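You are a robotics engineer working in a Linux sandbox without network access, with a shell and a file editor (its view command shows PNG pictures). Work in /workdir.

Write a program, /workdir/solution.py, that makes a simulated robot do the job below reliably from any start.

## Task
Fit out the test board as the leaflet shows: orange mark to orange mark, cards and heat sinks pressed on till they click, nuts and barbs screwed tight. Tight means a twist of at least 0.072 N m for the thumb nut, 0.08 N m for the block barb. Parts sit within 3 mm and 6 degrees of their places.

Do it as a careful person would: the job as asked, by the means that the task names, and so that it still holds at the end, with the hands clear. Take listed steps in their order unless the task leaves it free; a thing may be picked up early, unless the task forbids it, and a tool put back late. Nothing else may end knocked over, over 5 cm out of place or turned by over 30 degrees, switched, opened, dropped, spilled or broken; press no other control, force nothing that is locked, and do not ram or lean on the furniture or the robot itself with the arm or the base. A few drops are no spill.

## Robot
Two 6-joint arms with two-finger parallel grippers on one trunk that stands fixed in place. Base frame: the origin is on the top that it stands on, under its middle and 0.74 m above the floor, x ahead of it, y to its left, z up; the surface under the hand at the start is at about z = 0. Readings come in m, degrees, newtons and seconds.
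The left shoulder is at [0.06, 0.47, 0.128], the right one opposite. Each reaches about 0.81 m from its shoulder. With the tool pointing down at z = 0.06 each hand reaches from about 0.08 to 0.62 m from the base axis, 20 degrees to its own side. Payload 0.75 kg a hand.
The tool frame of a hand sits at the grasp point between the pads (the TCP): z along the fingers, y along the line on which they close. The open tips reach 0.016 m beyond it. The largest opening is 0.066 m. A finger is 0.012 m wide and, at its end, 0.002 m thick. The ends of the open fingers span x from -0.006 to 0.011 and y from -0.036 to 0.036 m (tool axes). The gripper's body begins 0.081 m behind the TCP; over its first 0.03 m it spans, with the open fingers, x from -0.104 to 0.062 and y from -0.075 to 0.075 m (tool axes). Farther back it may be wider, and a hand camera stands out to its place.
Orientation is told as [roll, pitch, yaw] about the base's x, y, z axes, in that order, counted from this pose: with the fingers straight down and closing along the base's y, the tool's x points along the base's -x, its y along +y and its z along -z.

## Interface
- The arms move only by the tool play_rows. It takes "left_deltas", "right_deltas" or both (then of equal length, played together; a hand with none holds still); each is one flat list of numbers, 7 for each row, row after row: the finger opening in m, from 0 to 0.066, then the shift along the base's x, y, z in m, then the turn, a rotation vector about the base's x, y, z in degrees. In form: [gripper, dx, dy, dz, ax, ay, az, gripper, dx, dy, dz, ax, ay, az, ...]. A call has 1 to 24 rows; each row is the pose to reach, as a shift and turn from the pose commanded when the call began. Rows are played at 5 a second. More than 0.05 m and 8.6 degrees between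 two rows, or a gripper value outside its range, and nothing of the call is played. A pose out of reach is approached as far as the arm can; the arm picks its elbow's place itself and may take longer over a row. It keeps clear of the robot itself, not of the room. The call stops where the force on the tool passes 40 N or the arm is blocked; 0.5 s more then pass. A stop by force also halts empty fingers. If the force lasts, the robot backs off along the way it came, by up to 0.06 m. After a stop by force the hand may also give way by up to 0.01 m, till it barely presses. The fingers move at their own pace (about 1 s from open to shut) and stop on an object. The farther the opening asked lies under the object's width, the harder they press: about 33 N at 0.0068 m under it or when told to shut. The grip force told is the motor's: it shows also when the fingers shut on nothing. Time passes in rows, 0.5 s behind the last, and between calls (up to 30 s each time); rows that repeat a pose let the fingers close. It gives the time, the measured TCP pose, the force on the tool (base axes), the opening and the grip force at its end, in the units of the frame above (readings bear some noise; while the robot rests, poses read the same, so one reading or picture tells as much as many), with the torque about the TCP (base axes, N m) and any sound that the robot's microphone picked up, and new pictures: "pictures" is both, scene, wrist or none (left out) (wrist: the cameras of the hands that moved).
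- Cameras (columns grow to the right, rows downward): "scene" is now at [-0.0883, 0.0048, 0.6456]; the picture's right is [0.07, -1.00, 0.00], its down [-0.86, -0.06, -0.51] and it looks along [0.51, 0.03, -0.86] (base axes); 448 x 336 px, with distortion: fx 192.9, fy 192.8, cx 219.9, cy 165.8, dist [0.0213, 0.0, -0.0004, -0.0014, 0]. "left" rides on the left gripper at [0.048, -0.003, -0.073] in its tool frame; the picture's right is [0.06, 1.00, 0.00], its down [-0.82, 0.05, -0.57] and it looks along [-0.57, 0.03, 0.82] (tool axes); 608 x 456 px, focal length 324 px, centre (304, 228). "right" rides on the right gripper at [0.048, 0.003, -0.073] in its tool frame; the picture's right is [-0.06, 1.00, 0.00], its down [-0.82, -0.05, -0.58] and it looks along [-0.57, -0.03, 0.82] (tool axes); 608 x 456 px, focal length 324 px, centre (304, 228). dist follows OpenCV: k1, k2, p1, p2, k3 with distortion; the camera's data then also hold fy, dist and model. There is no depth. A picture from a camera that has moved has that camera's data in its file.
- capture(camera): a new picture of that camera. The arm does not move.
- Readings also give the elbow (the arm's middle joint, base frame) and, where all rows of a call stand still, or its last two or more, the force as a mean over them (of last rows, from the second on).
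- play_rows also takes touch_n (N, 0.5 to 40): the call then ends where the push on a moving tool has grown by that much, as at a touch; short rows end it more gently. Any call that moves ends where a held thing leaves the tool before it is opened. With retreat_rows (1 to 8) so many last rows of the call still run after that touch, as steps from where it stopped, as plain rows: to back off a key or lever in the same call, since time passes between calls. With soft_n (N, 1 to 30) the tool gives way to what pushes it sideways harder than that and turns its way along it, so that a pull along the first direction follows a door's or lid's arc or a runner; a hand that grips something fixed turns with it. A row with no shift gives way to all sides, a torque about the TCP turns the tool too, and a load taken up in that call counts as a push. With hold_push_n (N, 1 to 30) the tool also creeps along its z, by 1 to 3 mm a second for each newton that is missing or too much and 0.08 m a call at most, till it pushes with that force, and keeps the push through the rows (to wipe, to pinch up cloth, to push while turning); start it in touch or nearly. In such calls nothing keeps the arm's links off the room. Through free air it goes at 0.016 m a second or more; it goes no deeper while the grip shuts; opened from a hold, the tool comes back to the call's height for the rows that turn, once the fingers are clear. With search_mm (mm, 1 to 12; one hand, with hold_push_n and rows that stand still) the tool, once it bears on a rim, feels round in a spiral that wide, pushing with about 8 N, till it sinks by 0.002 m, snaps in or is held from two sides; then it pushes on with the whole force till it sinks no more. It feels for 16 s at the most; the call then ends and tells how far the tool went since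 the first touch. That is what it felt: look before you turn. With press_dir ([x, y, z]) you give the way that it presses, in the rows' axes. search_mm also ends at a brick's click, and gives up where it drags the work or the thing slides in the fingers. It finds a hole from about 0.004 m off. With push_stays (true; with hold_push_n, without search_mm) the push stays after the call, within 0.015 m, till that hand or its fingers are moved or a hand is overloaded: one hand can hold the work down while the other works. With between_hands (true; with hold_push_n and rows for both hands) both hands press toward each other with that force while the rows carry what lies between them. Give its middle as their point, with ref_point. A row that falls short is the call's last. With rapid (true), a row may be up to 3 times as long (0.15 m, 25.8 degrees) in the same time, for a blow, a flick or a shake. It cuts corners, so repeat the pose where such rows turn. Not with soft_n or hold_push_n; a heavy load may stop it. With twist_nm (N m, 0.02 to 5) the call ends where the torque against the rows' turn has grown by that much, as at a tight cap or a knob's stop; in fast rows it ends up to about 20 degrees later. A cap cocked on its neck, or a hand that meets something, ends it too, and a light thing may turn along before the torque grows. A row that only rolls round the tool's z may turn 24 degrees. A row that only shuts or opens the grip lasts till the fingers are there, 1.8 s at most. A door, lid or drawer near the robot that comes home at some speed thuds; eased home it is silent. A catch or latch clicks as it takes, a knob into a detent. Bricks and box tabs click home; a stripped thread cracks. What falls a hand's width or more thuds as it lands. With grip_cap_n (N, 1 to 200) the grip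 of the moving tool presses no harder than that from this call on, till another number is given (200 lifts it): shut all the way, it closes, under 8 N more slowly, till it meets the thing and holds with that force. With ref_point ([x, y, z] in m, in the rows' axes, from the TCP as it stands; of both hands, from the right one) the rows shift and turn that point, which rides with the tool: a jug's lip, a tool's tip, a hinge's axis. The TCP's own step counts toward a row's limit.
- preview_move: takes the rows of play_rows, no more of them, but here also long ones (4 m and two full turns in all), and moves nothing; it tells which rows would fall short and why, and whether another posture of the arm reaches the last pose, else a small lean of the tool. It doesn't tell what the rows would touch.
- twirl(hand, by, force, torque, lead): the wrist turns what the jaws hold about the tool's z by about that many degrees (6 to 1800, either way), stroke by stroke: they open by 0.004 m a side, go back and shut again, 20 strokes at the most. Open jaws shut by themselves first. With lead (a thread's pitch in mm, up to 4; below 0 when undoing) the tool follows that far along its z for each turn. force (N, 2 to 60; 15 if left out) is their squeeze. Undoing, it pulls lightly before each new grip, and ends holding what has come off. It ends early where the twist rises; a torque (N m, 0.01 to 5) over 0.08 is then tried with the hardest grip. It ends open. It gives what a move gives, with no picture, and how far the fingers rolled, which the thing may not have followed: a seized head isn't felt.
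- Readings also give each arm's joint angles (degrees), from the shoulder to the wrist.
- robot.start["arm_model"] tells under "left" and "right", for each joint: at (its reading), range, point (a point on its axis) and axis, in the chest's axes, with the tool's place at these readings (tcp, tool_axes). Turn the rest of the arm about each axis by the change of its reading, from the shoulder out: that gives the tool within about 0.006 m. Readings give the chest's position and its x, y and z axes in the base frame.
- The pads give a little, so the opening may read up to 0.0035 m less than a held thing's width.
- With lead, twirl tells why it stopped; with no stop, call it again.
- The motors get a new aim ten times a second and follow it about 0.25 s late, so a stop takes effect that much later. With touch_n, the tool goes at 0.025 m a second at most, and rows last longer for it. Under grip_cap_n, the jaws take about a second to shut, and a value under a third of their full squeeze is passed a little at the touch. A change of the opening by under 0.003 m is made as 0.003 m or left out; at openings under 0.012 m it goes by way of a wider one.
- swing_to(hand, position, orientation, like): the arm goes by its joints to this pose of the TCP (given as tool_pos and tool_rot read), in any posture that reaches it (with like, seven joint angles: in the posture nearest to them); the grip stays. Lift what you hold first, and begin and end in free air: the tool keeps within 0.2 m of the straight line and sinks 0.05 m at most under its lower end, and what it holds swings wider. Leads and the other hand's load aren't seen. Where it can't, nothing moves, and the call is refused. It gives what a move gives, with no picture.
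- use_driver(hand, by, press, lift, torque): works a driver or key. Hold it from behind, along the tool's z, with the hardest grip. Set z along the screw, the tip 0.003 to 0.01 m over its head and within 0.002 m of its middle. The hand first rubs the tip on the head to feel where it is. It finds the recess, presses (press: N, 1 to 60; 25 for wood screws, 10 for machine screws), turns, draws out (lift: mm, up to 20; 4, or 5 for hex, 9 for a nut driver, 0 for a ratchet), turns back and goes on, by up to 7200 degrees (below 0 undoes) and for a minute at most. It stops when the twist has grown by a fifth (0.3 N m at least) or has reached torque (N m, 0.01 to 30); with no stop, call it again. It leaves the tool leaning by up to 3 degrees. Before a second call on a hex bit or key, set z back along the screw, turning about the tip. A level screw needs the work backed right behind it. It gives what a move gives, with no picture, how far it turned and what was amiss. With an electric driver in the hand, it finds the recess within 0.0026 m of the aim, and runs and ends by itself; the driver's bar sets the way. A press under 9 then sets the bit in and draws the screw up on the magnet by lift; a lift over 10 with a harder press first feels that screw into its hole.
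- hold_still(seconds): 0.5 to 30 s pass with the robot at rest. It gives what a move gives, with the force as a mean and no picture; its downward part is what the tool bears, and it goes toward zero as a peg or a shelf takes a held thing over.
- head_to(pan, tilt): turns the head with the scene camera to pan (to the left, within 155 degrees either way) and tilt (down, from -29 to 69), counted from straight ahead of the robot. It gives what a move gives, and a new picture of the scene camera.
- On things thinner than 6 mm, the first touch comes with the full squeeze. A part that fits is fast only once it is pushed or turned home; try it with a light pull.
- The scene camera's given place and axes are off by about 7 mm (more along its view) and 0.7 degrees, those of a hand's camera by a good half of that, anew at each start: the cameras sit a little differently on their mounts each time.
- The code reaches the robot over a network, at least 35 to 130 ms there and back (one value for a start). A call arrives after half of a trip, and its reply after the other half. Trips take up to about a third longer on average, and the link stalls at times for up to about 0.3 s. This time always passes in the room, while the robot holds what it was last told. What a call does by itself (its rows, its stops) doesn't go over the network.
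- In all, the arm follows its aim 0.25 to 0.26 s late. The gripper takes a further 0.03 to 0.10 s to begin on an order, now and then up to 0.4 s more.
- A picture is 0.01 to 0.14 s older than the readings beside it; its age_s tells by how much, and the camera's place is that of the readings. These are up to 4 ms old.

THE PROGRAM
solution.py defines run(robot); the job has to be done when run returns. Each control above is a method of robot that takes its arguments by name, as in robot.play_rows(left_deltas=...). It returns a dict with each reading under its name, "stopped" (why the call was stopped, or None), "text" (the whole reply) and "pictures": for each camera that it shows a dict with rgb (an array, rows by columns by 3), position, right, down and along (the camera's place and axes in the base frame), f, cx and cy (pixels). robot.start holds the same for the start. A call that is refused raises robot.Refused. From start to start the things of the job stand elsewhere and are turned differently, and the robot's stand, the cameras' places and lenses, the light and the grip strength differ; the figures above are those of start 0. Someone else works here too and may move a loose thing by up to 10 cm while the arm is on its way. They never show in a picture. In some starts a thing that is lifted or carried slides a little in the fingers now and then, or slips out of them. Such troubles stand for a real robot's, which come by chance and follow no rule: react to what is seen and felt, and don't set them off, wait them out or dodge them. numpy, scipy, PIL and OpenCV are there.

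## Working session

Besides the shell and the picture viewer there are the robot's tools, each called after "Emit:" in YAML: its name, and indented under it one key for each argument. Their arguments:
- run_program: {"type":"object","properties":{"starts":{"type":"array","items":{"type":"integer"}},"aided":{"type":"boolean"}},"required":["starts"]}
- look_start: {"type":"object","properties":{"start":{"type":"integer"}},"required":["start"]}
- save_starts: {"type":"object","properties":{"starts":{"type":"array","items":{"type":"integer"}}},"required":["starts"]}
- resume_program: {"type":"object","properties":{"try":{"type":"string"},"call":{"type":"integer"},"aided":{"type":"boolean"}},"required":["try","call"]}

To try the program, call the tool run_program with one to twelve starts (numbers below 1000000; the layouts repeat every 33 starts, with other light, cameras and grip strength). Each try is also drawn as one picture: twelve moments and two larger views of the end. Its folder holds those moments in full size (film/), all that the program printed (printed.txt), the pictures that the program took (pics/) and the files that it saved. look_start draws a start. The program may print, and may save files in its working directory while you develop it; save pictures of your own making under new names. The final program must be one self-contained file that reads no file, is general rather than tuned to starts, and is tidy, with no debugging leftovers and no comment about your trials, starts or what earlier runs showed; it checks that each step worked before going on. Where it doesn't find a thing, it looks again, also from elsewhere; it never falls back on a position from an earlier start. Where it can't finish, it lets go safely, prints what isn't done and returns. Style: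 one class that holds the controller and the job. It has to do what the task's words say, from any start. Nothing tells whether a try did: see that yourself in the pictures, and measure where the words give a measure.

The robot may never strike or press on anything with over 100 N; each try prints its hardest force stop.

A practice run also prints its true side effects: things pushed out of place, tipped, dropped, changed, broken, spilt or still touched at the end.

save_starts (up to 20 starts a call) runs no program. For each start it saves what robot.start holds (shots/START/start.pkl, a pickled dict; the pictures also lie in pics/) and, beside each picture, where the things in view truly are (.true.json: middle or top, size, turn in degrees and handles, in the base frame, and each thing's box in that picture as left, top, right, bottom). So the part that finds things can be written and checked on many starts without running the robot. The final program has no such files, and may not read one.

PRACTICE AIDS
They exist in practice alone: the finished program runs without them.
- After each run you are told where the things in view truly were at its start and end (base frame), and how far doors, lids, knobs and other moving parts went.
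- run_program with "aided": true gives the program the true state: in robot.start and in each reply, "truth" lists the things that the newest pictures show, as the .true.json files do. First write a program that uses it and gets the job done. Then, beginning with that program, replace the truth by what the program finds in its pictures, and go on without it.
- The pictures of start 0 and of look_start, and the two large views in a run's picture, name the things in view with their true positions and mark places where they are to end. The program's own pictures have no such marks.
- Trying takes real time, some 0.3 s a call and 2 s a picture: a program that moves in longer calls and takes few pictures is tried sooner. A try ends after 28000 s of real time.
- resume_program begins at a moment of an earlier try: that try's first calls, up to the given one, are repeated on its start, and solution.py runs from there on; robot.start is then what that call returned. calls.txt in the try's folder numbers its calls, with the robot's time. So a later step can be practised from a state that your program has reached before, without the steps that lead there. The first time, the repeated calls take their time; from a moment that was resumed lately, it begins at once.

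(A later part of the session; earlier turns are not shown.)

View /workdir/v/a.png

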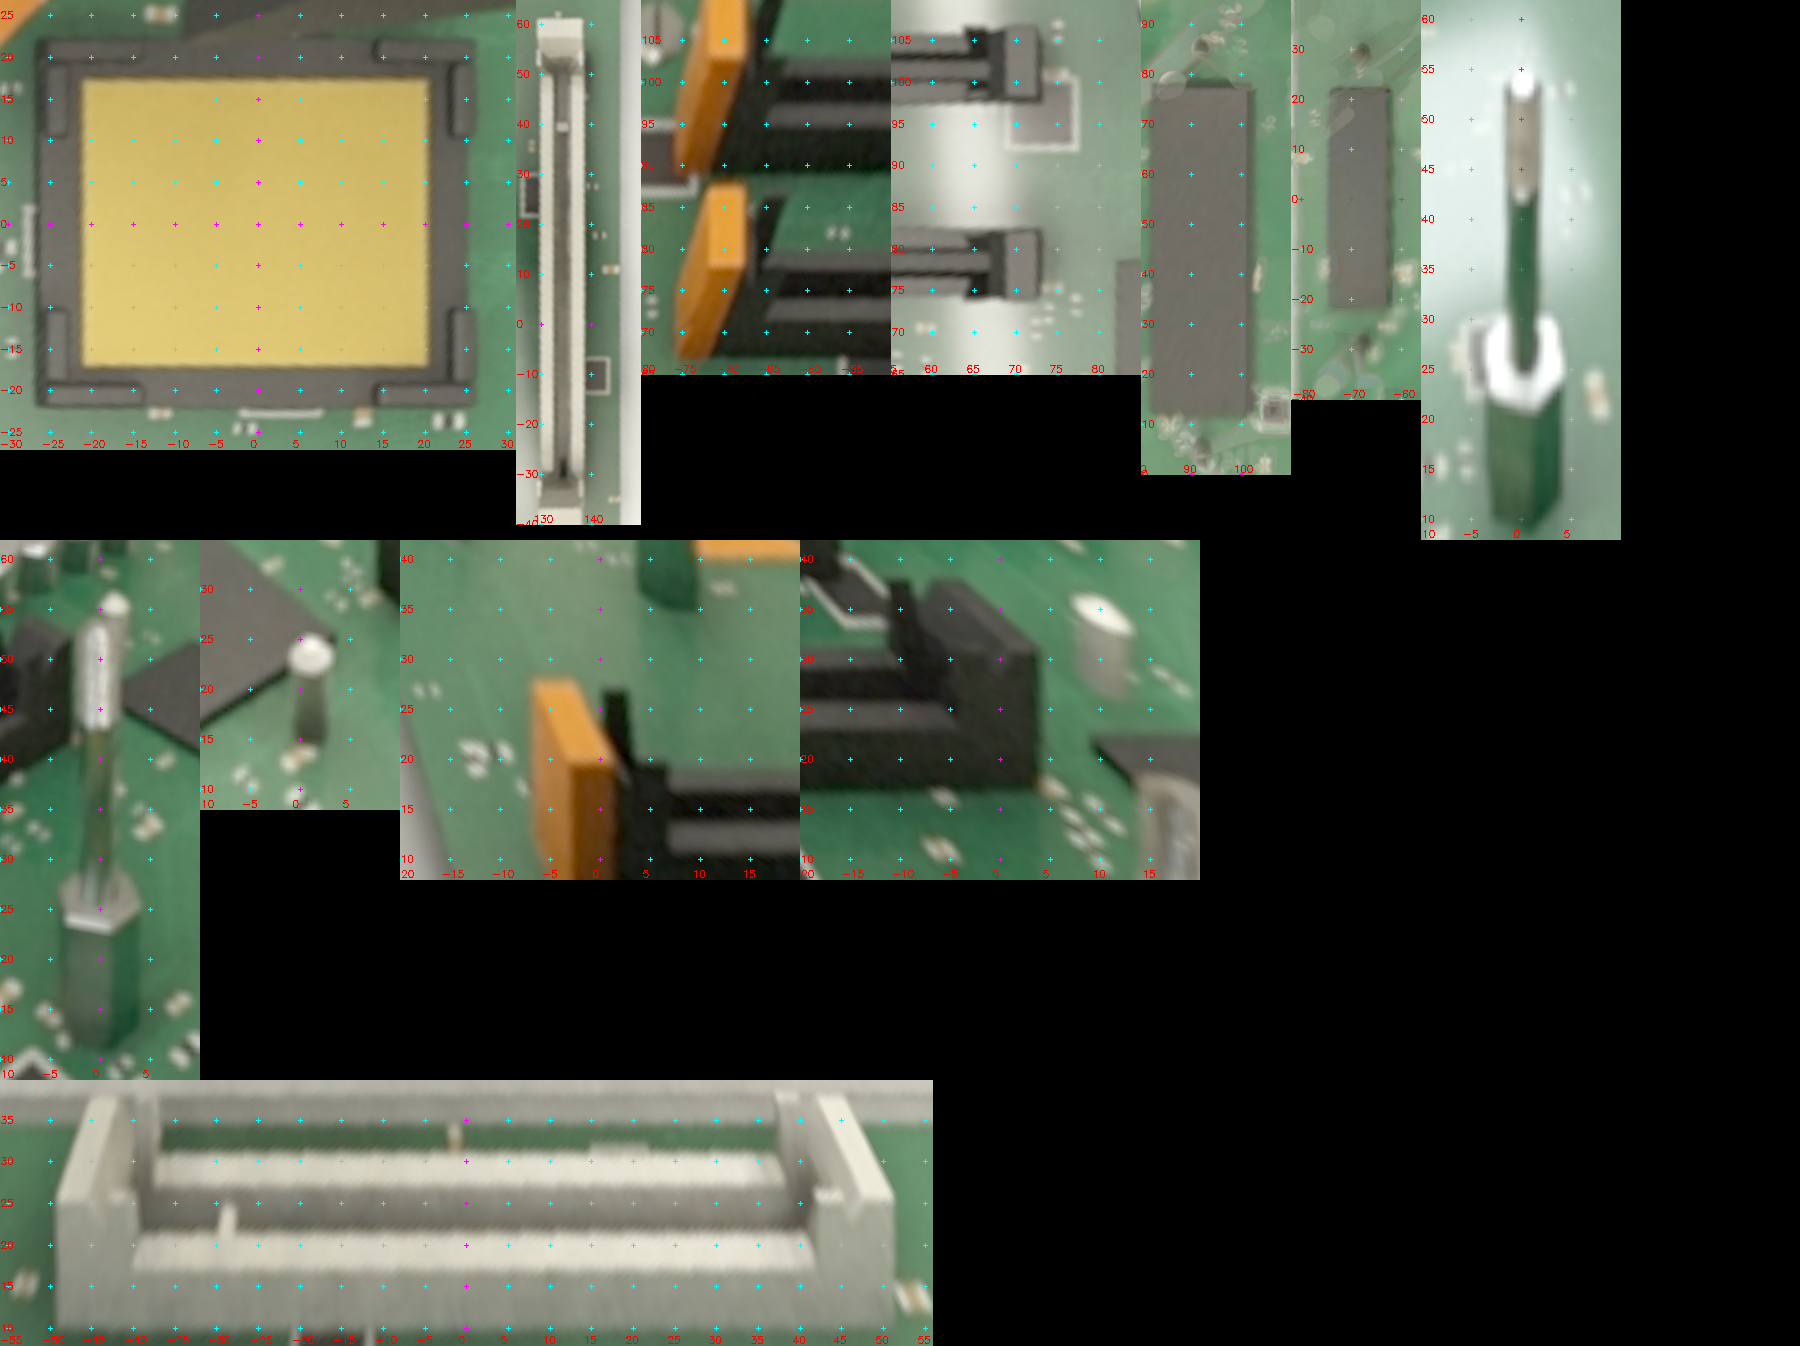

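```bash
cd /workdir && ls -la . src dev && wc -l src/* dev/*.py && cat src/10_geometry.py
```

```text
.:
total 48
drwxr-xr-x  9 agent agent 4096 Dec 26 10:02 .
drwxr-xr-x 22 root  root  4096 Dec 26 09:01 ..
drwxr-xr-x  3 agent agent 4096 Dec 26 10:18 dev
drwxr-xr-x  2 agent agent 4096 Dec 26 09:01 pics
drwxr-xr-x 17 agent agent 4096 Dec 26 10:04 runs
drwxr-xr-x 37 agent agent 4096 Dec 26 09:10 shots
-rw-r--r--  1 agent agent 4266 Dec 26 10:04 solution.py
drwxr-xr-x  2 agent agent 4096 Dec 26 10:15 src
drwxr-xr-x  3 agent agent 4096 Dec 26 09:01 start0
drwxr-xr-x  2 agent agent 4096 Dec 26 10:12 v

dev:
total 401444
drwxr-xr-x 3 agent agent      4096 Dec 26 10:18 .
drwxr-xr-x 9 agent agent      4096 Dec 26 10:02 ..
-rw-r--r-- 1 agent agent 102922070 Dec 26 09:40 F.pkl
-rw-r--r-- 1 agent agent 102936197 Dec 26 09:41 F2.pkl
-rw-r--r-- 1 agent agent 102937130 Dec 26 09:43 F3.pkl
-rw-r--r-- 1 agent agent 102131960 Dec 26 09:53 F4.pkl
drwxr-xr-x 2 agent agent      4096 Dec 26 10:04 __pycache__
-rw-r--r-- 1 agent agent      1240 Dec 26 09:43 bmap1.py
-rw-r--r-- 1 agent agent      2462 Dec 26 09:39 bmap2.py
-rw-r--r-- 1 agent agent      3522 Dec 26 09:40 bmap3.py
-rw-r--r-- 1 agent agent      2084 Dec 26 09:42 bmap4.py
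-rw-r--r-- 1 agent agent      1589 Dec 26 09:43 bmap5.py
-rw-r--r-- 1 agent agent       176 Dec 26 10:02 build.py
-rw-r--r-- 1 agent agent      2295 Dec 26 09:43 cal1.py
-rw-r--r-- 1 agent agent      2354 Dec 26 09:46 cal2.py
-rw-r--r-- 1 agent agent       268 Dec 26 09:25 ex.py
-rw-r--r-- 1 agent agent     36177 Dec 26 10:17 job.py
-rw-r--r-- 1 agent agent      2167 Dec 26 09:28 kin.py
-rw-r--r-- 1 agent agent      1415 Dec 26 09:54 lag1.py
-rw-r--r-- 1 agent agent      1242 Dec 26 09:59 lag2.py
-rw-r--r-- 1 agent agent      3492 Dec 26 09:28 lib0.py
-rw-r--r-- 1 agent agent       638 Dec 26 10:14 m1.py
-rw-r--r-- 1 agent agent      1058 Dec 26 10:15 m2.py
-rw-r--r-- 1 agent agent       485 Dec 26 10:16 m3.py
-rw-r--r-- 1 agent agent      1756 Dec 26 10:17 m4.py
-rw-r--r-- 1 agent agent      1452 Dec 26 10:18 m5.py
-rw-r--r-- 1 agent agent       860 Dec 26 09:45 sheet.py
-rw-r--r-- 1 agent agent      1340 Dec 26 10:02 t1.py
-rw-r--r-- 1 agent agent      5538 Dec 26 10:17 tools.py
-rw-r--r-- 1 agent agent      1776 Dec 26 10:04 x_base.py

src:
total 60
drwxr-xr-x 2 agent agent 4096 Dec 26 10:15 .
drwxr-xr-x 9 agent agent 4096 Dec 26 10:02 ..
-rw-r--r-- 1 agent agent 8665 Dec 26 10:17 10_geometry.py
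-rw-r--r-- 1 agent agent 4884 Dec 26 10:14 15_solids.py
-rw-r--r-- 1 agent agent 3153 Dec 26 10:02 20_pads.py
-rw-r--r-- 1 agent agent 5692 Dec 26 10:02 30_camera.py
-rw-r--r-- 1 agent agent 4896 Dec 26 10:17 35_fit.py
-rw-r--r-- 1 agent agent 8887 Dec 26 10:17 60_robot.py
   227 src/10_geometry.py
    98 src/15_solids.py
    34 src/20_pads.py
   110 src/30_camera.py
    94 src/35_fit.py
   162 src/60_robot.py
    22 dev/bmap1.py
    41 dev/bmap2.py
    51 dev/bmap3.py
    33 dev/bmap4.py
    25 dev/bmap5.py
     4 dev/build.py
    45 dev/cal1.py
    34 dev/cal2.py
     5 dev/ex.py
   725 dev/job.py
    36 dev/kin.py
    21 dev/lag1.py
    21 dev/lag2.py
    67 dev/lib0.py
     7 dev/m1.py
    18 dev/m2.py
     9 dev/m3.py
    31 dev/m4.py
    19 dev/m5.py
    17 dev/sheet.py
    17 dev/t1.py
    86 dev/tools.py
    28 dev/x_base.py
  2087 total
"""Fits out the test board with two arms.

Lengths are in mm and angles in radians unless a name says otherwise. The world frame has the
board's axes (x away from the robot, y to its left, z up) and its origin on the table top, under
the middle of the processor socket. A frame is a 4 x 4 matrix.
"""
import itertools
from types import SimpleNamespace as Record

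import cv2
import numpy as np
from scipy.spatial import ConvexHull, cKDTree
from scipy.spatial.transform import Rotation

cv2.setNumThreads(1)

# ------------------------------------------------------------------------------------ geometry

X, Y, Z = np.eye(3)
DEG = np.pi / 180


def unit(v):
    v = np.asarray(v, float)
    return v / np.maximum(np.linalg.norm(v, axis=-1, keepdims=True), 1e-12)


def length(v):
    return np.linalg.norm(v, axis=-1)


def frame(p=(0, 0, 0), axes=np.eye(3)):
    """The frame(s) with origin p and the given axes as columns."""
    p, axes = np.asarray(p, float), np.asarray(axes, float)
    T = np.zeros(np.broadcast_shapes(p.shape[:-1], axes.shape[:-2]) + (4, 4))
    T[..., :3, :3], T[..., :3, 3], T[..., 3, 3] = axes, p, 1
    return T


def turn(vector):
    """The frame(s) turned by a rotation vector."""
    v = np.asarray(vector, float)
    return frame(axes=Rotation.from_rotvec(v.reshape(-1, 3)).as_matrix().reshape(v.shape + (3,)))


def about(axis, angle):
    return turn(np.multiply.outer(angle, axis))


def turn_of(T):
    return Rotation.from_matrix(T[..., :3, :3]).as_rotvec()


def invert(T):
    axes = np.swapaxes(T[..., :3, :3], -1, -2)
    return frame(-(axes @ T[..., :3, 3:])[..., 0], axes)


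def carry(T, points):
    """Points (n x 3) taken through one frame or many."""
    return points @ np.swapaxes(T[..., :3, :3], -1, -2) + T[..., None, :3, 3]


def nudged(T, step):
    """T shifted by step[:3] and turned about its own origin by step[3:], in the outer axes."""
    return frame(T[..., :3, 3] + step[..., :3], turn(step[..., 3:])[..., :3, :3] @ T[..., :3, :3])


def gap(goal, T):
    """The step that nudges T onto goal."""
    return np.concatenate([goal[..., :3, 3] - T[..., :3, 3], turn_of(goal @ invert(T))], -1)


def raised(T, height):
    return frame(height * Z) @ T


def backed(T, distance):
    return T @ frame(-distance * Z)


def facing(z, y, p=(0, 0, 0)):
    """The frame(s) at p with the given z axis, and a y axis as near to y as can be."""
    z = unit(z)
    x = unit(np.cross(y, z))
    z = np.broadcast_to(z, x.shape)
    return frame(p, np.stack([x, np.cross(z, x), z], -1))


def grid(*axes):
    return np.stack(np.meshgrid(*axes, indexing='ij'), -1).reshape(-1, len(axes)).astype(float)


# ------------------------------------------------------------------------------------ the arms

UPPER_ARM, ELBOW_SET, FOREARM, HAND = np.hypot(59.55, 300), np.arctan2(59.55, 300), 300.0, 199.7
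SHOULDERS = {'left': (59.9, 470, 128), 'right': (59.9, -470, 128)}
MOUNTS = {'left': frame((47.7, -2.85, -72.1)) @ turn(np.radians((-28.07, -26.43, 83.64))),
          'right': frame((47.7, 2.85, -73.6)) @ turn(np.radians((-26.86, -28.51, 90.21)))}
DOWN = frame(axes=np.diag([-1.0, 1.0, -1.0]))
JOINT_AXES = np.array([Z, Y, Y, Z, Y, Z])
LINKS = np.array([0 * Z, 0 * Z, (59.55, 0, 300), FOREARM * Z, 0 * Z, HAND * Z])
JOINT_RANGE = {'left': np.radians([(-75, -95, 14, -110, 14, -168), (62, 68, 160, 110, 122, 168)]),
               'right': np.radians([(-62, -95, 14, -110, 14, -168), (75, 68, 160, 110, 122, 168)])}
DEAD_BAND = np.radians([0.24, 0.7, 0.5, 0.18, 0.25, 0.22])
# What is unknown about an arm: joint offsets, sag of four joints, shoulder frame, hand length, camera mount.
ARM_SPREAD = np.r_[[3 * DEG] * 6, [0.3 * DEG] * 4, 25, 25, 2, 0.3 * DEG, 0.3 * DEG, 0.1 * DEG,
                   1, [3] * 3, [0.7 * DEG] * 3]


def link_frames(q):
    """The frames behind the six joints, from the shoulder; the last is the tool's."""
    steps = turn(np.asarray(q)[..., None] * JOINT_AXES)
    steps[..., :3, 3] = LINKS
    for j in range(1, 6):
        steps[..., j, :, :] = steps[..., j - 1, :, :] @ steps[..., j, :, :]
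    return steps


def forward(q):
    return link_frames(q)[..., 5, :, :]


def shoulder_and_elbow(radius, height):
    cosine = (radius ** 2 + height ** 2 - UPPER_ARM ** 2 - FOREARM ** 2) / (2 * UPPER_ARM * FOREARM)
    bend = np.arccos(np.clip(cosine, -1, 1))
    lift = np.arctan2(FOREARM * np.sin(bend), UPPER_ARM + FOREARM * np.cos(bend))
    return np.arctan2(radius, height) - lift - ELBOW_SET, bend + ELBOW_SET


def inverse(T):
    """Joint angles for tool frames; out of reach, the elbow comes out stretched beyond its range."""
    x, y, z = np.moveaxis(T[..., :3, 3] - HAND * T[..., :3, 2], -1, 0)
    waist = np.arctan2(y, x)
    shoulder, elbow = shoulder_and_elbow(np.hypot(x, y), z)
    M = about(Y, -shoulder - elbow) @ about(Z, -waist) @ T
    return np.stack([waist, shoulder, elbow, np.arctan2(M[..., 1, 2], M[..., 0, 2]),
                     np.arccos(np.clip(M[..., 2, 2], -1, 1)), np.arctan2(M[..., 2, 1], -M[..., 2, 0])], -1)


def to_cylinder(q):
    """Coordinates in which a straight way keeps the hand's height and lean and the joints' ranges."""
    upper, fore = q[1] + ELBOW_SET, q[1] + q[2]
    return np.array([q[0], UPPER_ARM * np.sin(upper) + FOREARM * np.sin(fore),
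                     UPPER_ARM * np.cos(upper) + FOREARM * np.cos(fore), q[3], fore + q[4], q[5]])


def from_cylinder(c):
    shoulder, elbow = shoulder_and_elbow(c[..., 1], c[..., 2])
    return np.stack([c[..., 0], shoulder, elbow, c[..., 3], c[..., 4] - shoulder - elbow, c[..., 5]], -1)


def jacobian(q, point=None):
    """How a point that rides on the tool shifts and turns with each joint (6 x 6)."""
    links = link_frames(q)
    axes = np.einsum('jab,jb->ja', links[:, :3, :3], JOINT_AXES)
    point = links[5, :3, 3] if point is None else point
    return np.hstack([np.cross(axes, point - links[:, :3, 3]), axes]).T


def weight_moments(q):
    """The arm's weight on the shoulder, elbow, forearm roll and wrist pitch, each about 1 at most."""
    upper, fore = np.sin(q[..., 1] + ELBOW_SET), np.sin(q[..., 1] + q[..., 2])
    level = np.cos(q[..., 1] + q[..., 2])
    pitch = fore * np.cos(q[..., 3]) * np.cos(q[..., 4]) + level * np.sin(q[..., 4])
    return np.stack([0.6 * upper + 0.4 * fore, fore, -fore * np.sin(q[..., 3]) * np.sin(q[..., 4]), pitch], -1)


def joint_errors(arm, q):
    errors = np.zeros_like(q) + arm.errors[:6]
    errors[..., 1:5] += arm.errors[6:10] * weight_moments(q)
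    return errors


def shoulder_frame(arm):
    return nudged(arm.shoulder, arm.errors[10:16])


def mount_frame(arm):
    return nudged(MOUNTS[arm.name], arm.errors[17:23])


def true_tool(arm, q):
    """Where the tool truly is in the world when the joints read q."""
    return backed(shoulder_frame(arm) @ forward(q + joint_errors(arm, q)), -arm.errors[16])


def joints_for(arm, T):
    """What the joints read when the tool is truly at T."""
    q = inverse(invert(shoulder_frame(arm)) @ backed(T, arm.errors[16]))
    return q - joint_errors(arm, q - arm.errors[:6])


def within_range(arm, q, margin=0.0):
    low, high = JOINT_RANGE[arm.name]
    return ((q > low + margin) & (q < high - margin)).all(-1)


def camera_model(arm, q):
    """The hand camera's true frame, and its derivative by the arm's unknown errors (6 x 23)."""
    base, true_q = shoulder_frame(arm), q + joint_errors(arm, q)
    tool = true_tool(arm, q)
    camera = tool @ mount_frame(arm)
    joints = np.kron(np.eye(2), base[:3, :3]) @ jacobian(true_q, (invert(base) @ camera)[:3, 3])
    stand = np.eye(6)
    stand[:3, 3:] = np.cross(np.eye(3), camera[:3, 3] - base[:3, 3]).T
    return camera, np.hstack([joints, joints[:, 1:5] * weight_moments(q), stand,
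                              np.r_[tool[:3, 2], 0, 0, 0][:, None], np.kron(np.eye(2), tool[:3, :3])])


def refit_arm(arm):
    """Fits the arm's errors to all its sightings of the board and of its own fingers."""
    for _ in range(3):
        normal, right = np.diag(ARM_SPREAD ** -2.0), -arm.errors / ARM_SPREAD ** 2
        for q, seen, weight in arm.sightings:
            if q is None:
                miss, slope = gap(seen, mount_frame(arm)), np.eye(23)[17:]
            else:
                camera, slope = camera_model(arm, q)
                miss = gap(seen, camera)
            trust = 1 / np.sqrt(1 + miss @ weight @ miss / 20)
            normal += trust * slope.T @ weight @ slope
            right += trust * slope.T @ weight @ miss
        step = np.linalg.solve(normal, right)
        arm.errors, arm.doubt = arm.errors + step, np.linalg.inv(normal)
        if np.abs(step / ARM_SPREAD).max() < 0.01:
            break
```

```bash
cd /workdir && cat src/15_solids.py src/30_camera.py src/35_fit.py
```

```text
# ------------------------------------------------------------------------------------ solids

def solid(corners, colour=None, seen=True):
    """A convex solid. The cameras look for its edges only if it is seen."""
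    return Record(corners=np.asarray(corners, float), colour=colour, seen=seen, normal=None)


def span(size):
    return (-size / 2, size / 2) if np.isscalar(size) else size


def box(x, y, z, colour=None, seen=True):
    """Each side is a range, or a length about zero."""
    return solid(grid(span(x), span(y), span(z)), colour, seen)


def circle(diameter, z, at=(0, 0)):
    angles = np.linspace(0, 2 * np.pi, 12 if diameter < 8 else 16 if diameter < 15 else 24, endpoint=False)
    radius = diameter / (1 + np.cos(angles[1] / 2))
    return np.c_[at[0] + radius * np.cos(angles), at[1] + radius * np.sin(angles), np.full(len(angles), z)]


def drum(diameter, z, at=(0, 0), colour=None, seen=True):
    return solid(np.vstack([circle(diameter, z[0], at), circle(diameter, z[1], at)]), colour, seen)


def mark(corners, normal, colour=None):
    """A flat outline on a surface: a print, or the mouth of a hole."""
    return Record(corners=np.asarray(corners, float), colour=colour, seen=True, normal=np.asarray(normal, float))


def patch(x, y, z, normal=Z, colour=None):
    (x0, x1), (y0, y1) = span(x), span(y)
    return mark([(x0, y0, z), (x1, y0, z), (x1, y1, z), (x0, y1, z)], normal, colour)


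def placed(T, pieces):
    return [Record(corners=carry(T, piece.corners), colour=piece.colour, seen=piece.seen,
                   normal=None if piece.normal is None else T[:3, :3] @ piece.normal) for piece in pieces]


def hull_of(piece):
    """The planes, the edges (two ends, two normals) and the triangles (corners, normal) of a piece."""
    corners = piece.corners
    if piece.normal is not None:
        sides = [(a, b, piece.normal, piece.normal) for a, b in zip(corners, np.roll(corners, 1, 0))]
        return np.zeros((0, 4)), sides, [(a, b, corners.mean(0), normal) for a, b, normal, _ in sides]
    hull = ConvexHull(corners)
    normals, edges = hull.equations[:, :3], []
    for i, (triangle, neighbours) in enumerate(zip(hull.simplices, hull.neighbors)):
        edges += [(*corners[np.delete(triangle, k)], normals[i], normals[j])
                  for k, j in enumerate(neighbours) if j > i and normals[i] @ normals[j] < 0.9999]
    faces = [(*corners[triangle], normal) for triangle, normal in zip(hull.simplices, normals)]
    return np.unique(hull.equations.round(5), axis=0), edges, faces


def build(pieces, step=2.0):
    """A model: its solids' planes, points along its edges, and points on its faces with their colours."""
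    planes, edges, skin, random = [], [], [], np.random.default_rng(0)
    for piece in pieces:
        own, sides, faces = hull_of(piece)
        planes += [own] if len(own) else []
        for a, b, left, right in sides if piece.seen else ():
            count = max(1, round(length(b - a) / step))
            rounded = piece.normal is None and left @ right > 0.8
            edges += [np.r_[a + (b - a) * (k + 0.5) / count, unit(b - a), left, right, rounded, length(b - a) / count]
                      for k in range(count)]
        for a, b, c, normal in faces:
            share = random.dirichlet((1, 1, 1), int(length(np.cross(b - a, c - a)) / 2 / step ** 2 + random.random()))
            skin += [np.r_[point, normal, COLOURS.index(piece.colour)] for point in share @ [a, b, c]]
    model = Record(pieces=pieces, planes=np.vstack(planes), firsts=np.cumsum([0] + [len(own) for own in planes])[:-1],
                   corners=np.vstack([piece.corners for piece in pieces if piece.normal is None]))
    edges, skin = np.reshape(edges, (-1, 14)), np.reshape(skin, (-1, 7))
    model.edges = edges[distance_to(model, edges[:, :3] + 0.2 * (edges[:, 6:9] + edges[:, 9:12])) > 0]
    model.skin = skin[distance_to(model, skin[:, :3] + 0.2 * skin[:, 3:6]) > 0]
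    return model


def distance_to(model, points):
    """About how far the points lie outside the model; below zero, inside."""
    heights = points @ model.planes[:, :3].T + model.planes[:, 3]
    return np.maximum.reduceat(heights, model.firsts, axis=-1).min(-1)


def hidden_by(model, eye, points):
    """Which points the model hides from the eye (all in the model's frame)."""
    at_eye = model.planes[:, :3] @ eye + model.planes[:, 3] + 0.1
    at_point = points @ model.planes[:, :3].T + model.planes[:, 3] + 0.1
    crossing = at_eye / np.where(np.abs(at_eye - at_point) < 1e-9, -1e-9, at_eye - at_point)
    entering = at_eye > at_point + 1e-9
    enter = np.maximum.reduceat(np.where(entering, crossing, 0), model.firsts, axis=1)
    leave = np.minimum.reduceat(np.where(entering, 1, crossing), model.firsts, axis=1)
    return (enter < leave).any(1)


COLOURS = (None, 'grey', 'dark', 'blue', 'green', 'gold', 'orange', 'red')


# ------------------------------------------------------------------------------------ pictures

def project(view, points):
    """Pixels and depths of world points (... x 3)."""
    local = (points - view.pose[:3, 3]) @ view.pose[:3, :3]
    depth = np.maximum(local[..., 2:], 1.0)
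    return local[..., :2] / depth * view.f + view.centre, depth[..., 0]


def on_level(view, pixels, height):
    """Where the rays through the pixels meet the level plane at that height."""
    flat = (np.asarray(pixels, float) - view.centre) / view.f
    rays = flat @ view.pose[:3, :2].T + view.pose[:3, 2]
    return view.pose[:3, 3] + rays * ((height - view.pose[2, 3]) / np.minimum(rays[..., 2:], -1e-3))


def from_above(view, image, corner, shape, cell, height):
    """The image laid on a level plane: rows run along x and columns along y, from the corner."""
    plane = np.array([[0, cell, corner[0]], [cell, 0, corner[1]], [0, 0, height]], float)
    plane[:, 2] -= view.pose[:3, 3]
    lens = np.array([[view.f, 0, view.centre[0]], [0, view.f, view.centre[1]], [0, 0, 1]])
    return cv2.warpPerspective(image, lens @ view.pose[:3, :3].T @ plane, (shape[1], shape[0]),
                               flags=cv2.INTER_LINEAR | cv2.WARP_INVERSE_MAP)


def is_green(rgb):
    rgb = rgb.astype(np.float32)
    return (rgb[..., 1] > 1.1 * rgb[..., 0]) & (rgb[..., 1] > 1.04 * rgb[..., 2]) & (rgb[..., 1] > 25)


def bright_pads(view, slack):
    """Small bright spots on green ground, as points on the board's plane."""
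    cell, corner = 0.4, np.array([-90.0, -130.0]) - slack
    shape = ((np.array([240, 260]) + 2 * slack) / cell).astype(int)
    flat = from_above(view, view.rgb, corner, shape, cell, BOARD_TOP)
    red = flat[..., 0].astype(np.float32)
    spot = np.log((cv2.GaussianBlur(red, (0, 0), 2) + 12) / (cv2.GaussianBlur(red, (0, 0), 6) + 12))
    ground = is_green(cv2.medianBlur(flat[::4, ::4].copy(), 5))
    i, j = np.nonzero(((spot == cv2.dilate(spot, np.ones((5, 5)))) & (spot > 0.05))[1:-1, 1:-1])
    i, j = np.array([i + 1, j + 1])[:, ground[(i + 1) // 4, (j + 1) // 4]]
    di, dj = (spot[i + 1, j] - spot[i - 1, j]) / 2, (spot[i, j + 1] - spot[i, j - 1]) / 2
    ii, jj = spot[i + 1, j] + spot[i - 1, j] - 2 * spot[i, j], spot[i, j + 1] + spot[i, j - 1] - 2 * spot[i, j]
    ij = (spot[i + 1, j + 1] + spot[i - 1, j - 1] - spot[i + 1, j - 1] - spot[i - 1, j + 1]) / 4
    det = np.maximum(ii * jj - ij * ij, 1e-12)
    peaks = np.c_[i - (jj * di - ij * dj) / det, j - (ii * dj - ij * di) / det]
    return peaks[det > 0.12 * (ii + jj) ** 2] * cell + corner


def match_pads(spots, slack):
    """Lays the spots on the board's pads by the turn, scale and shift that most of them vote for."""
    if slack > 15:
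        middle = spots[np.argmax((length(spots[:, None] - spots) < 45).sum(1))]
        trials = grid(np.arange(-10, 10.1, 1.25) * DEG, np.arange(0.86, 1.15, 0.02))
    else:
        middle, trials = np.median(spots, 0), grid([0], [1])
    near = np.argsort(length(spots - middle))[:45 if slack > 15 else 120]
    best, bins = (0, None), int(2 * slack) + 1
    for angle, scale in trials:
        moved = middle + scale * (spots - middle) @ about(Z, angle)[:2, :2].T
        votes = np.round((PADS[:, None] - moved[near]).reshape(-1, 2) + slack).astype(int)
        votes = votes[((votes >= 0) & (votes < bins)).all(1)]
        count = np.bincount(votes[:, 0] * bins + votes[:, 1], minlength=bins ** 2).reshape(bins, bins)
        count = cv2.GaussianBlur(count.astype(np.float32), (3, 3), 0.8)
        if count.max() > best[0]:
            best = count.max(), moved + np.unravel_index(count.argmax(), count.shape) - slack
    return best[1], near


def pixel_slopes(view, points, pivot):
    """How the pixels of world points move when the points shift, and turn about the pivot (n x 2 x 6)."""
    pixels, depth = project(view, points)
    flat = (pixels - view.centre) / view.f
    shift = (view.pose[:3, :2].T - flat[..., None] * view.pose[:3, 2]) * (view.f / depth)[:, None, None]
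    return np.concatenate([shift, np.cross((points - pivot)[:, None], shift)], -1)


def locate_by_pads(view, slack):
    """The camera's frame and its covariance from the pads that it sees, or None.

    slack: how far (mm) the pads may lie from where the view's present frame expects them."""
    spots = bright_pads(view, slack)
    if len(spots) < 14:
        return None
    pixels = project(view, np.c_[spots, np.full(len(spots), BOARD_TOP)])[0]
    laid, near = match_pads(spots, slack)
    if laid is None:
        return None
    trial, tree = Record(**vars(view)), cKDTree(PADS)
    leeway = np.diag(np.r_[[slack] * 3, [slack / 300] * 3] ** -2.0)
    for k, limit in enumerate((1.4, 1.4, 1.4, 1.0, 0.8, 0.6)):
        distance, index = tree.query(laid)
        used = distance < limit
        if k == 0:
            used &= np.isin(np.arange(len(spots)), near)
        if used.sum() < 10:
            return None
        points = np.c_[PADS[index[used]], np.full(used.sum(), BOARD_TOP)]
        for _ in range(3):
            miss = pixels[used] - project(trial, points)[0]
            slope = -pixel_slopes(trial, points, trial.pose[:3, 3])
            weight = 1 / 0.25 ** 2 / (1 + (length(miss) / (0.4 + np.median(length(miss)))) ** 2)
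            normal = np.einsum('n,nai,naj->ij', weight, slope, slope) + leeway
            right = np.einsum('n,nai,na->i', weight, slope, miss) + leeway @ gap(view.pose, trial.pose)
            trial.pose = nudged(trial.pose, np.linalg.solve(normal, right))
        laid = on_level(trial, pixels, BOARD_TOP)[:, :2]
    if used.sum() < max(14, 0.35 * len(spots)):
        return None
    return trial.pose, np.linalg.inv(normal)


# ------------------------------------------------------------------------------------ fitting models to pictures

def tone_of(view):
    """The picture, slightly smoothed. Also notes its grain."""
    if not hasattr(view, 'tone'):
        view.tone = cv2.GaussianBlur(view.rgb.astype(np.float32), (0, 0), 0.7)
        view.grain = float(np.percentile(length(view.tone[2:160:2, ::4] - view.tone[:158:2, ::4]), 35)) / 2
    return view.tone


def edge_strength(view, slope, brightness):
    """From 0 to 1: how sure a slope of the tone is an edge, in shade as in light."""
    slope = np.maximum(slope - 0.7 * view.grain, 0)
    return slope / (slope + 1.5 * view.grain + 0.015 * (brightness + 25))


def fingers_of(view):
    """The view's own fingers, as models with their frames."""
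    if view.arm is None:
        return []
    return [(FINGERS[side], view.tool @ frame(side * view.width / 2 * Y)) for side in (-1, 1)]


def unhidden(view, points, blockers):
    pixels, depth = project(view, points)
    clear = (depth > 20) & ((pixels > 3) & (pixels < np.array(view.rgb.shape[1::-1]) - 4)).all(1)
    for model, T in blockers:
        back = invert(T)
        clear[clear] = ~hidden_by(model, (back @ view.pose)[:3, 3], carry(back, points[clear]))
    return clear


def edges_in_view(model, T, view, blockers=()):
    """The model's visible edge points: places, pixels, normals in the picture, and lengths in pixels."""
    edges = model.edges
    sight = unit((invert(T) @ view.pose)[:3, 3] - edges[:, :3])
    left, right = (sight * edges[:, 6:9]).sum(1), (sight * edges[:, 9:12]).sum(1)
    edges = edges[np.where(edges[:, 12] > 0, left * right < 0, np.maximum(left, right) > 0.12)]
    edges = edges[unhidden(view, carry(T, edges[:, :3]), [(model, T), *blockers])]
    points = carry(T, edges[:, :3])
    pixels = project(view, points)[0]
    along = project(view, points + (edges[:, 3:6] * edges[:, 13:]) @ T[:3, :3].T)[0] - pixels
    return points, pixels, unit(along)[:, ::-1] * (1, -1), length(along)


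def edge_profiles(view, pixels, normals, reach):
    """The edges that cross each point's normal within reach: offsets and strengths from 0 to 1."""
    offsets = np.arange(-reach - 2, reach + 3, dtype=float)
    spots = (pixels[:, None, None] + offsets[:, None, None] * normals[:, None, None]
             + np.array([-1.0, 0, 1])[:, None] * (normals[:, ::-1] * (1, -1))[:, None, None]).astype(np.float32)
    tone = cv2.remap(tone_of(view), spots.reshape(len(pixels), -1, 2), None, cv2.INTER_LINEAR,
                     borderMode=cv2.BORDER_REPLICATE).reshape(len(pixels), -1, 3, 3)
    across = length((tone[:, 2:] - tone[:, :-2]).mean(2)) / 2
    sideways = length(tone[:, 1:-1, 2] - tone[:, 1:-1, 0])[:, 1:-1] / 2
    before, here, after = across[:, :-2], across[:, 1:-1], across[:, 2:]
    peak = (here > before) & (here >= after)
    fine = np.where(peak, (after - before) / np.maximum(4 * here - 2 * before - 2 * after, 1e-9), 0)
    return offsets[2:-2] + fine, peak * edge_strength(view, here - 0.8 * sideways, tone[:, 2:-2, 1, 1])


def fit_edges(sights, T, doubt, prior=None, reaches=(4, 2, 2)):
    """Lays a model's edges on those in the pictures.

    sights: (model, view, blockers) for each picture; doubt: the covariance of the prior frame.
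    Gives the frame, its covariance and the share of the edges that the pictures bear out."""
    prior, stiffness = T if prior is None else prior, np.linalg.inv(doubt)
    normal, share = stiffness, 0.0
    for reach in reaches:
        rows = []
        for model, view, blockers in sights:
            points, pixels, normals, sizes = edges_in_view(model, T, view, blockers)
            if len(points):
                slopes = np.einsum('na,nai->ni', normals, pixel_slopes(view, points, T[:3, 3]))
                rows.append((slopes, sizes, *edge_profiles(view, pixels, normals, reach)))
        if not rows:
            return T, doubt, 0.0
        slopes, sizes, offsets, strengths = (np.concatenate(column) for column in zip(*rows))
        step, pull, each = np.zeros(6), gap(prior, T), np.arange(len(slopes))
        for width in np.geomspace(0.55 * reach, 0.6, 5):
            misses = offsets - (slopes @ step)[:, None]
            votes = strengths * np.exp(-0.5 * (misses / width) ** 2)
            best = votes.argmax(1)
            weight = votes[each, best] * strengths[each, best] * sizes / 8 / 0.4 ** 2
            normal = stiffness + slopes.T @ (weight[:, None] * slopes)
            step = np.linalg.solve(normal, stiffness @ pull + slopes.T @ (weight * offsets[each, best]))
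        T, share = nudged(T, step), sizes @ votes[each, best] / sizes.sum()
    return T, np.linalg.inv(normal), share


def doubt_of(shift, degrees):
    """A covariance from the spreads along and about the three axes."""
    return np.diag(np.r_[np.broadcast_to(shift, 3), np.broadcast_to(degrees, 3) * DEG] ** 2)
```

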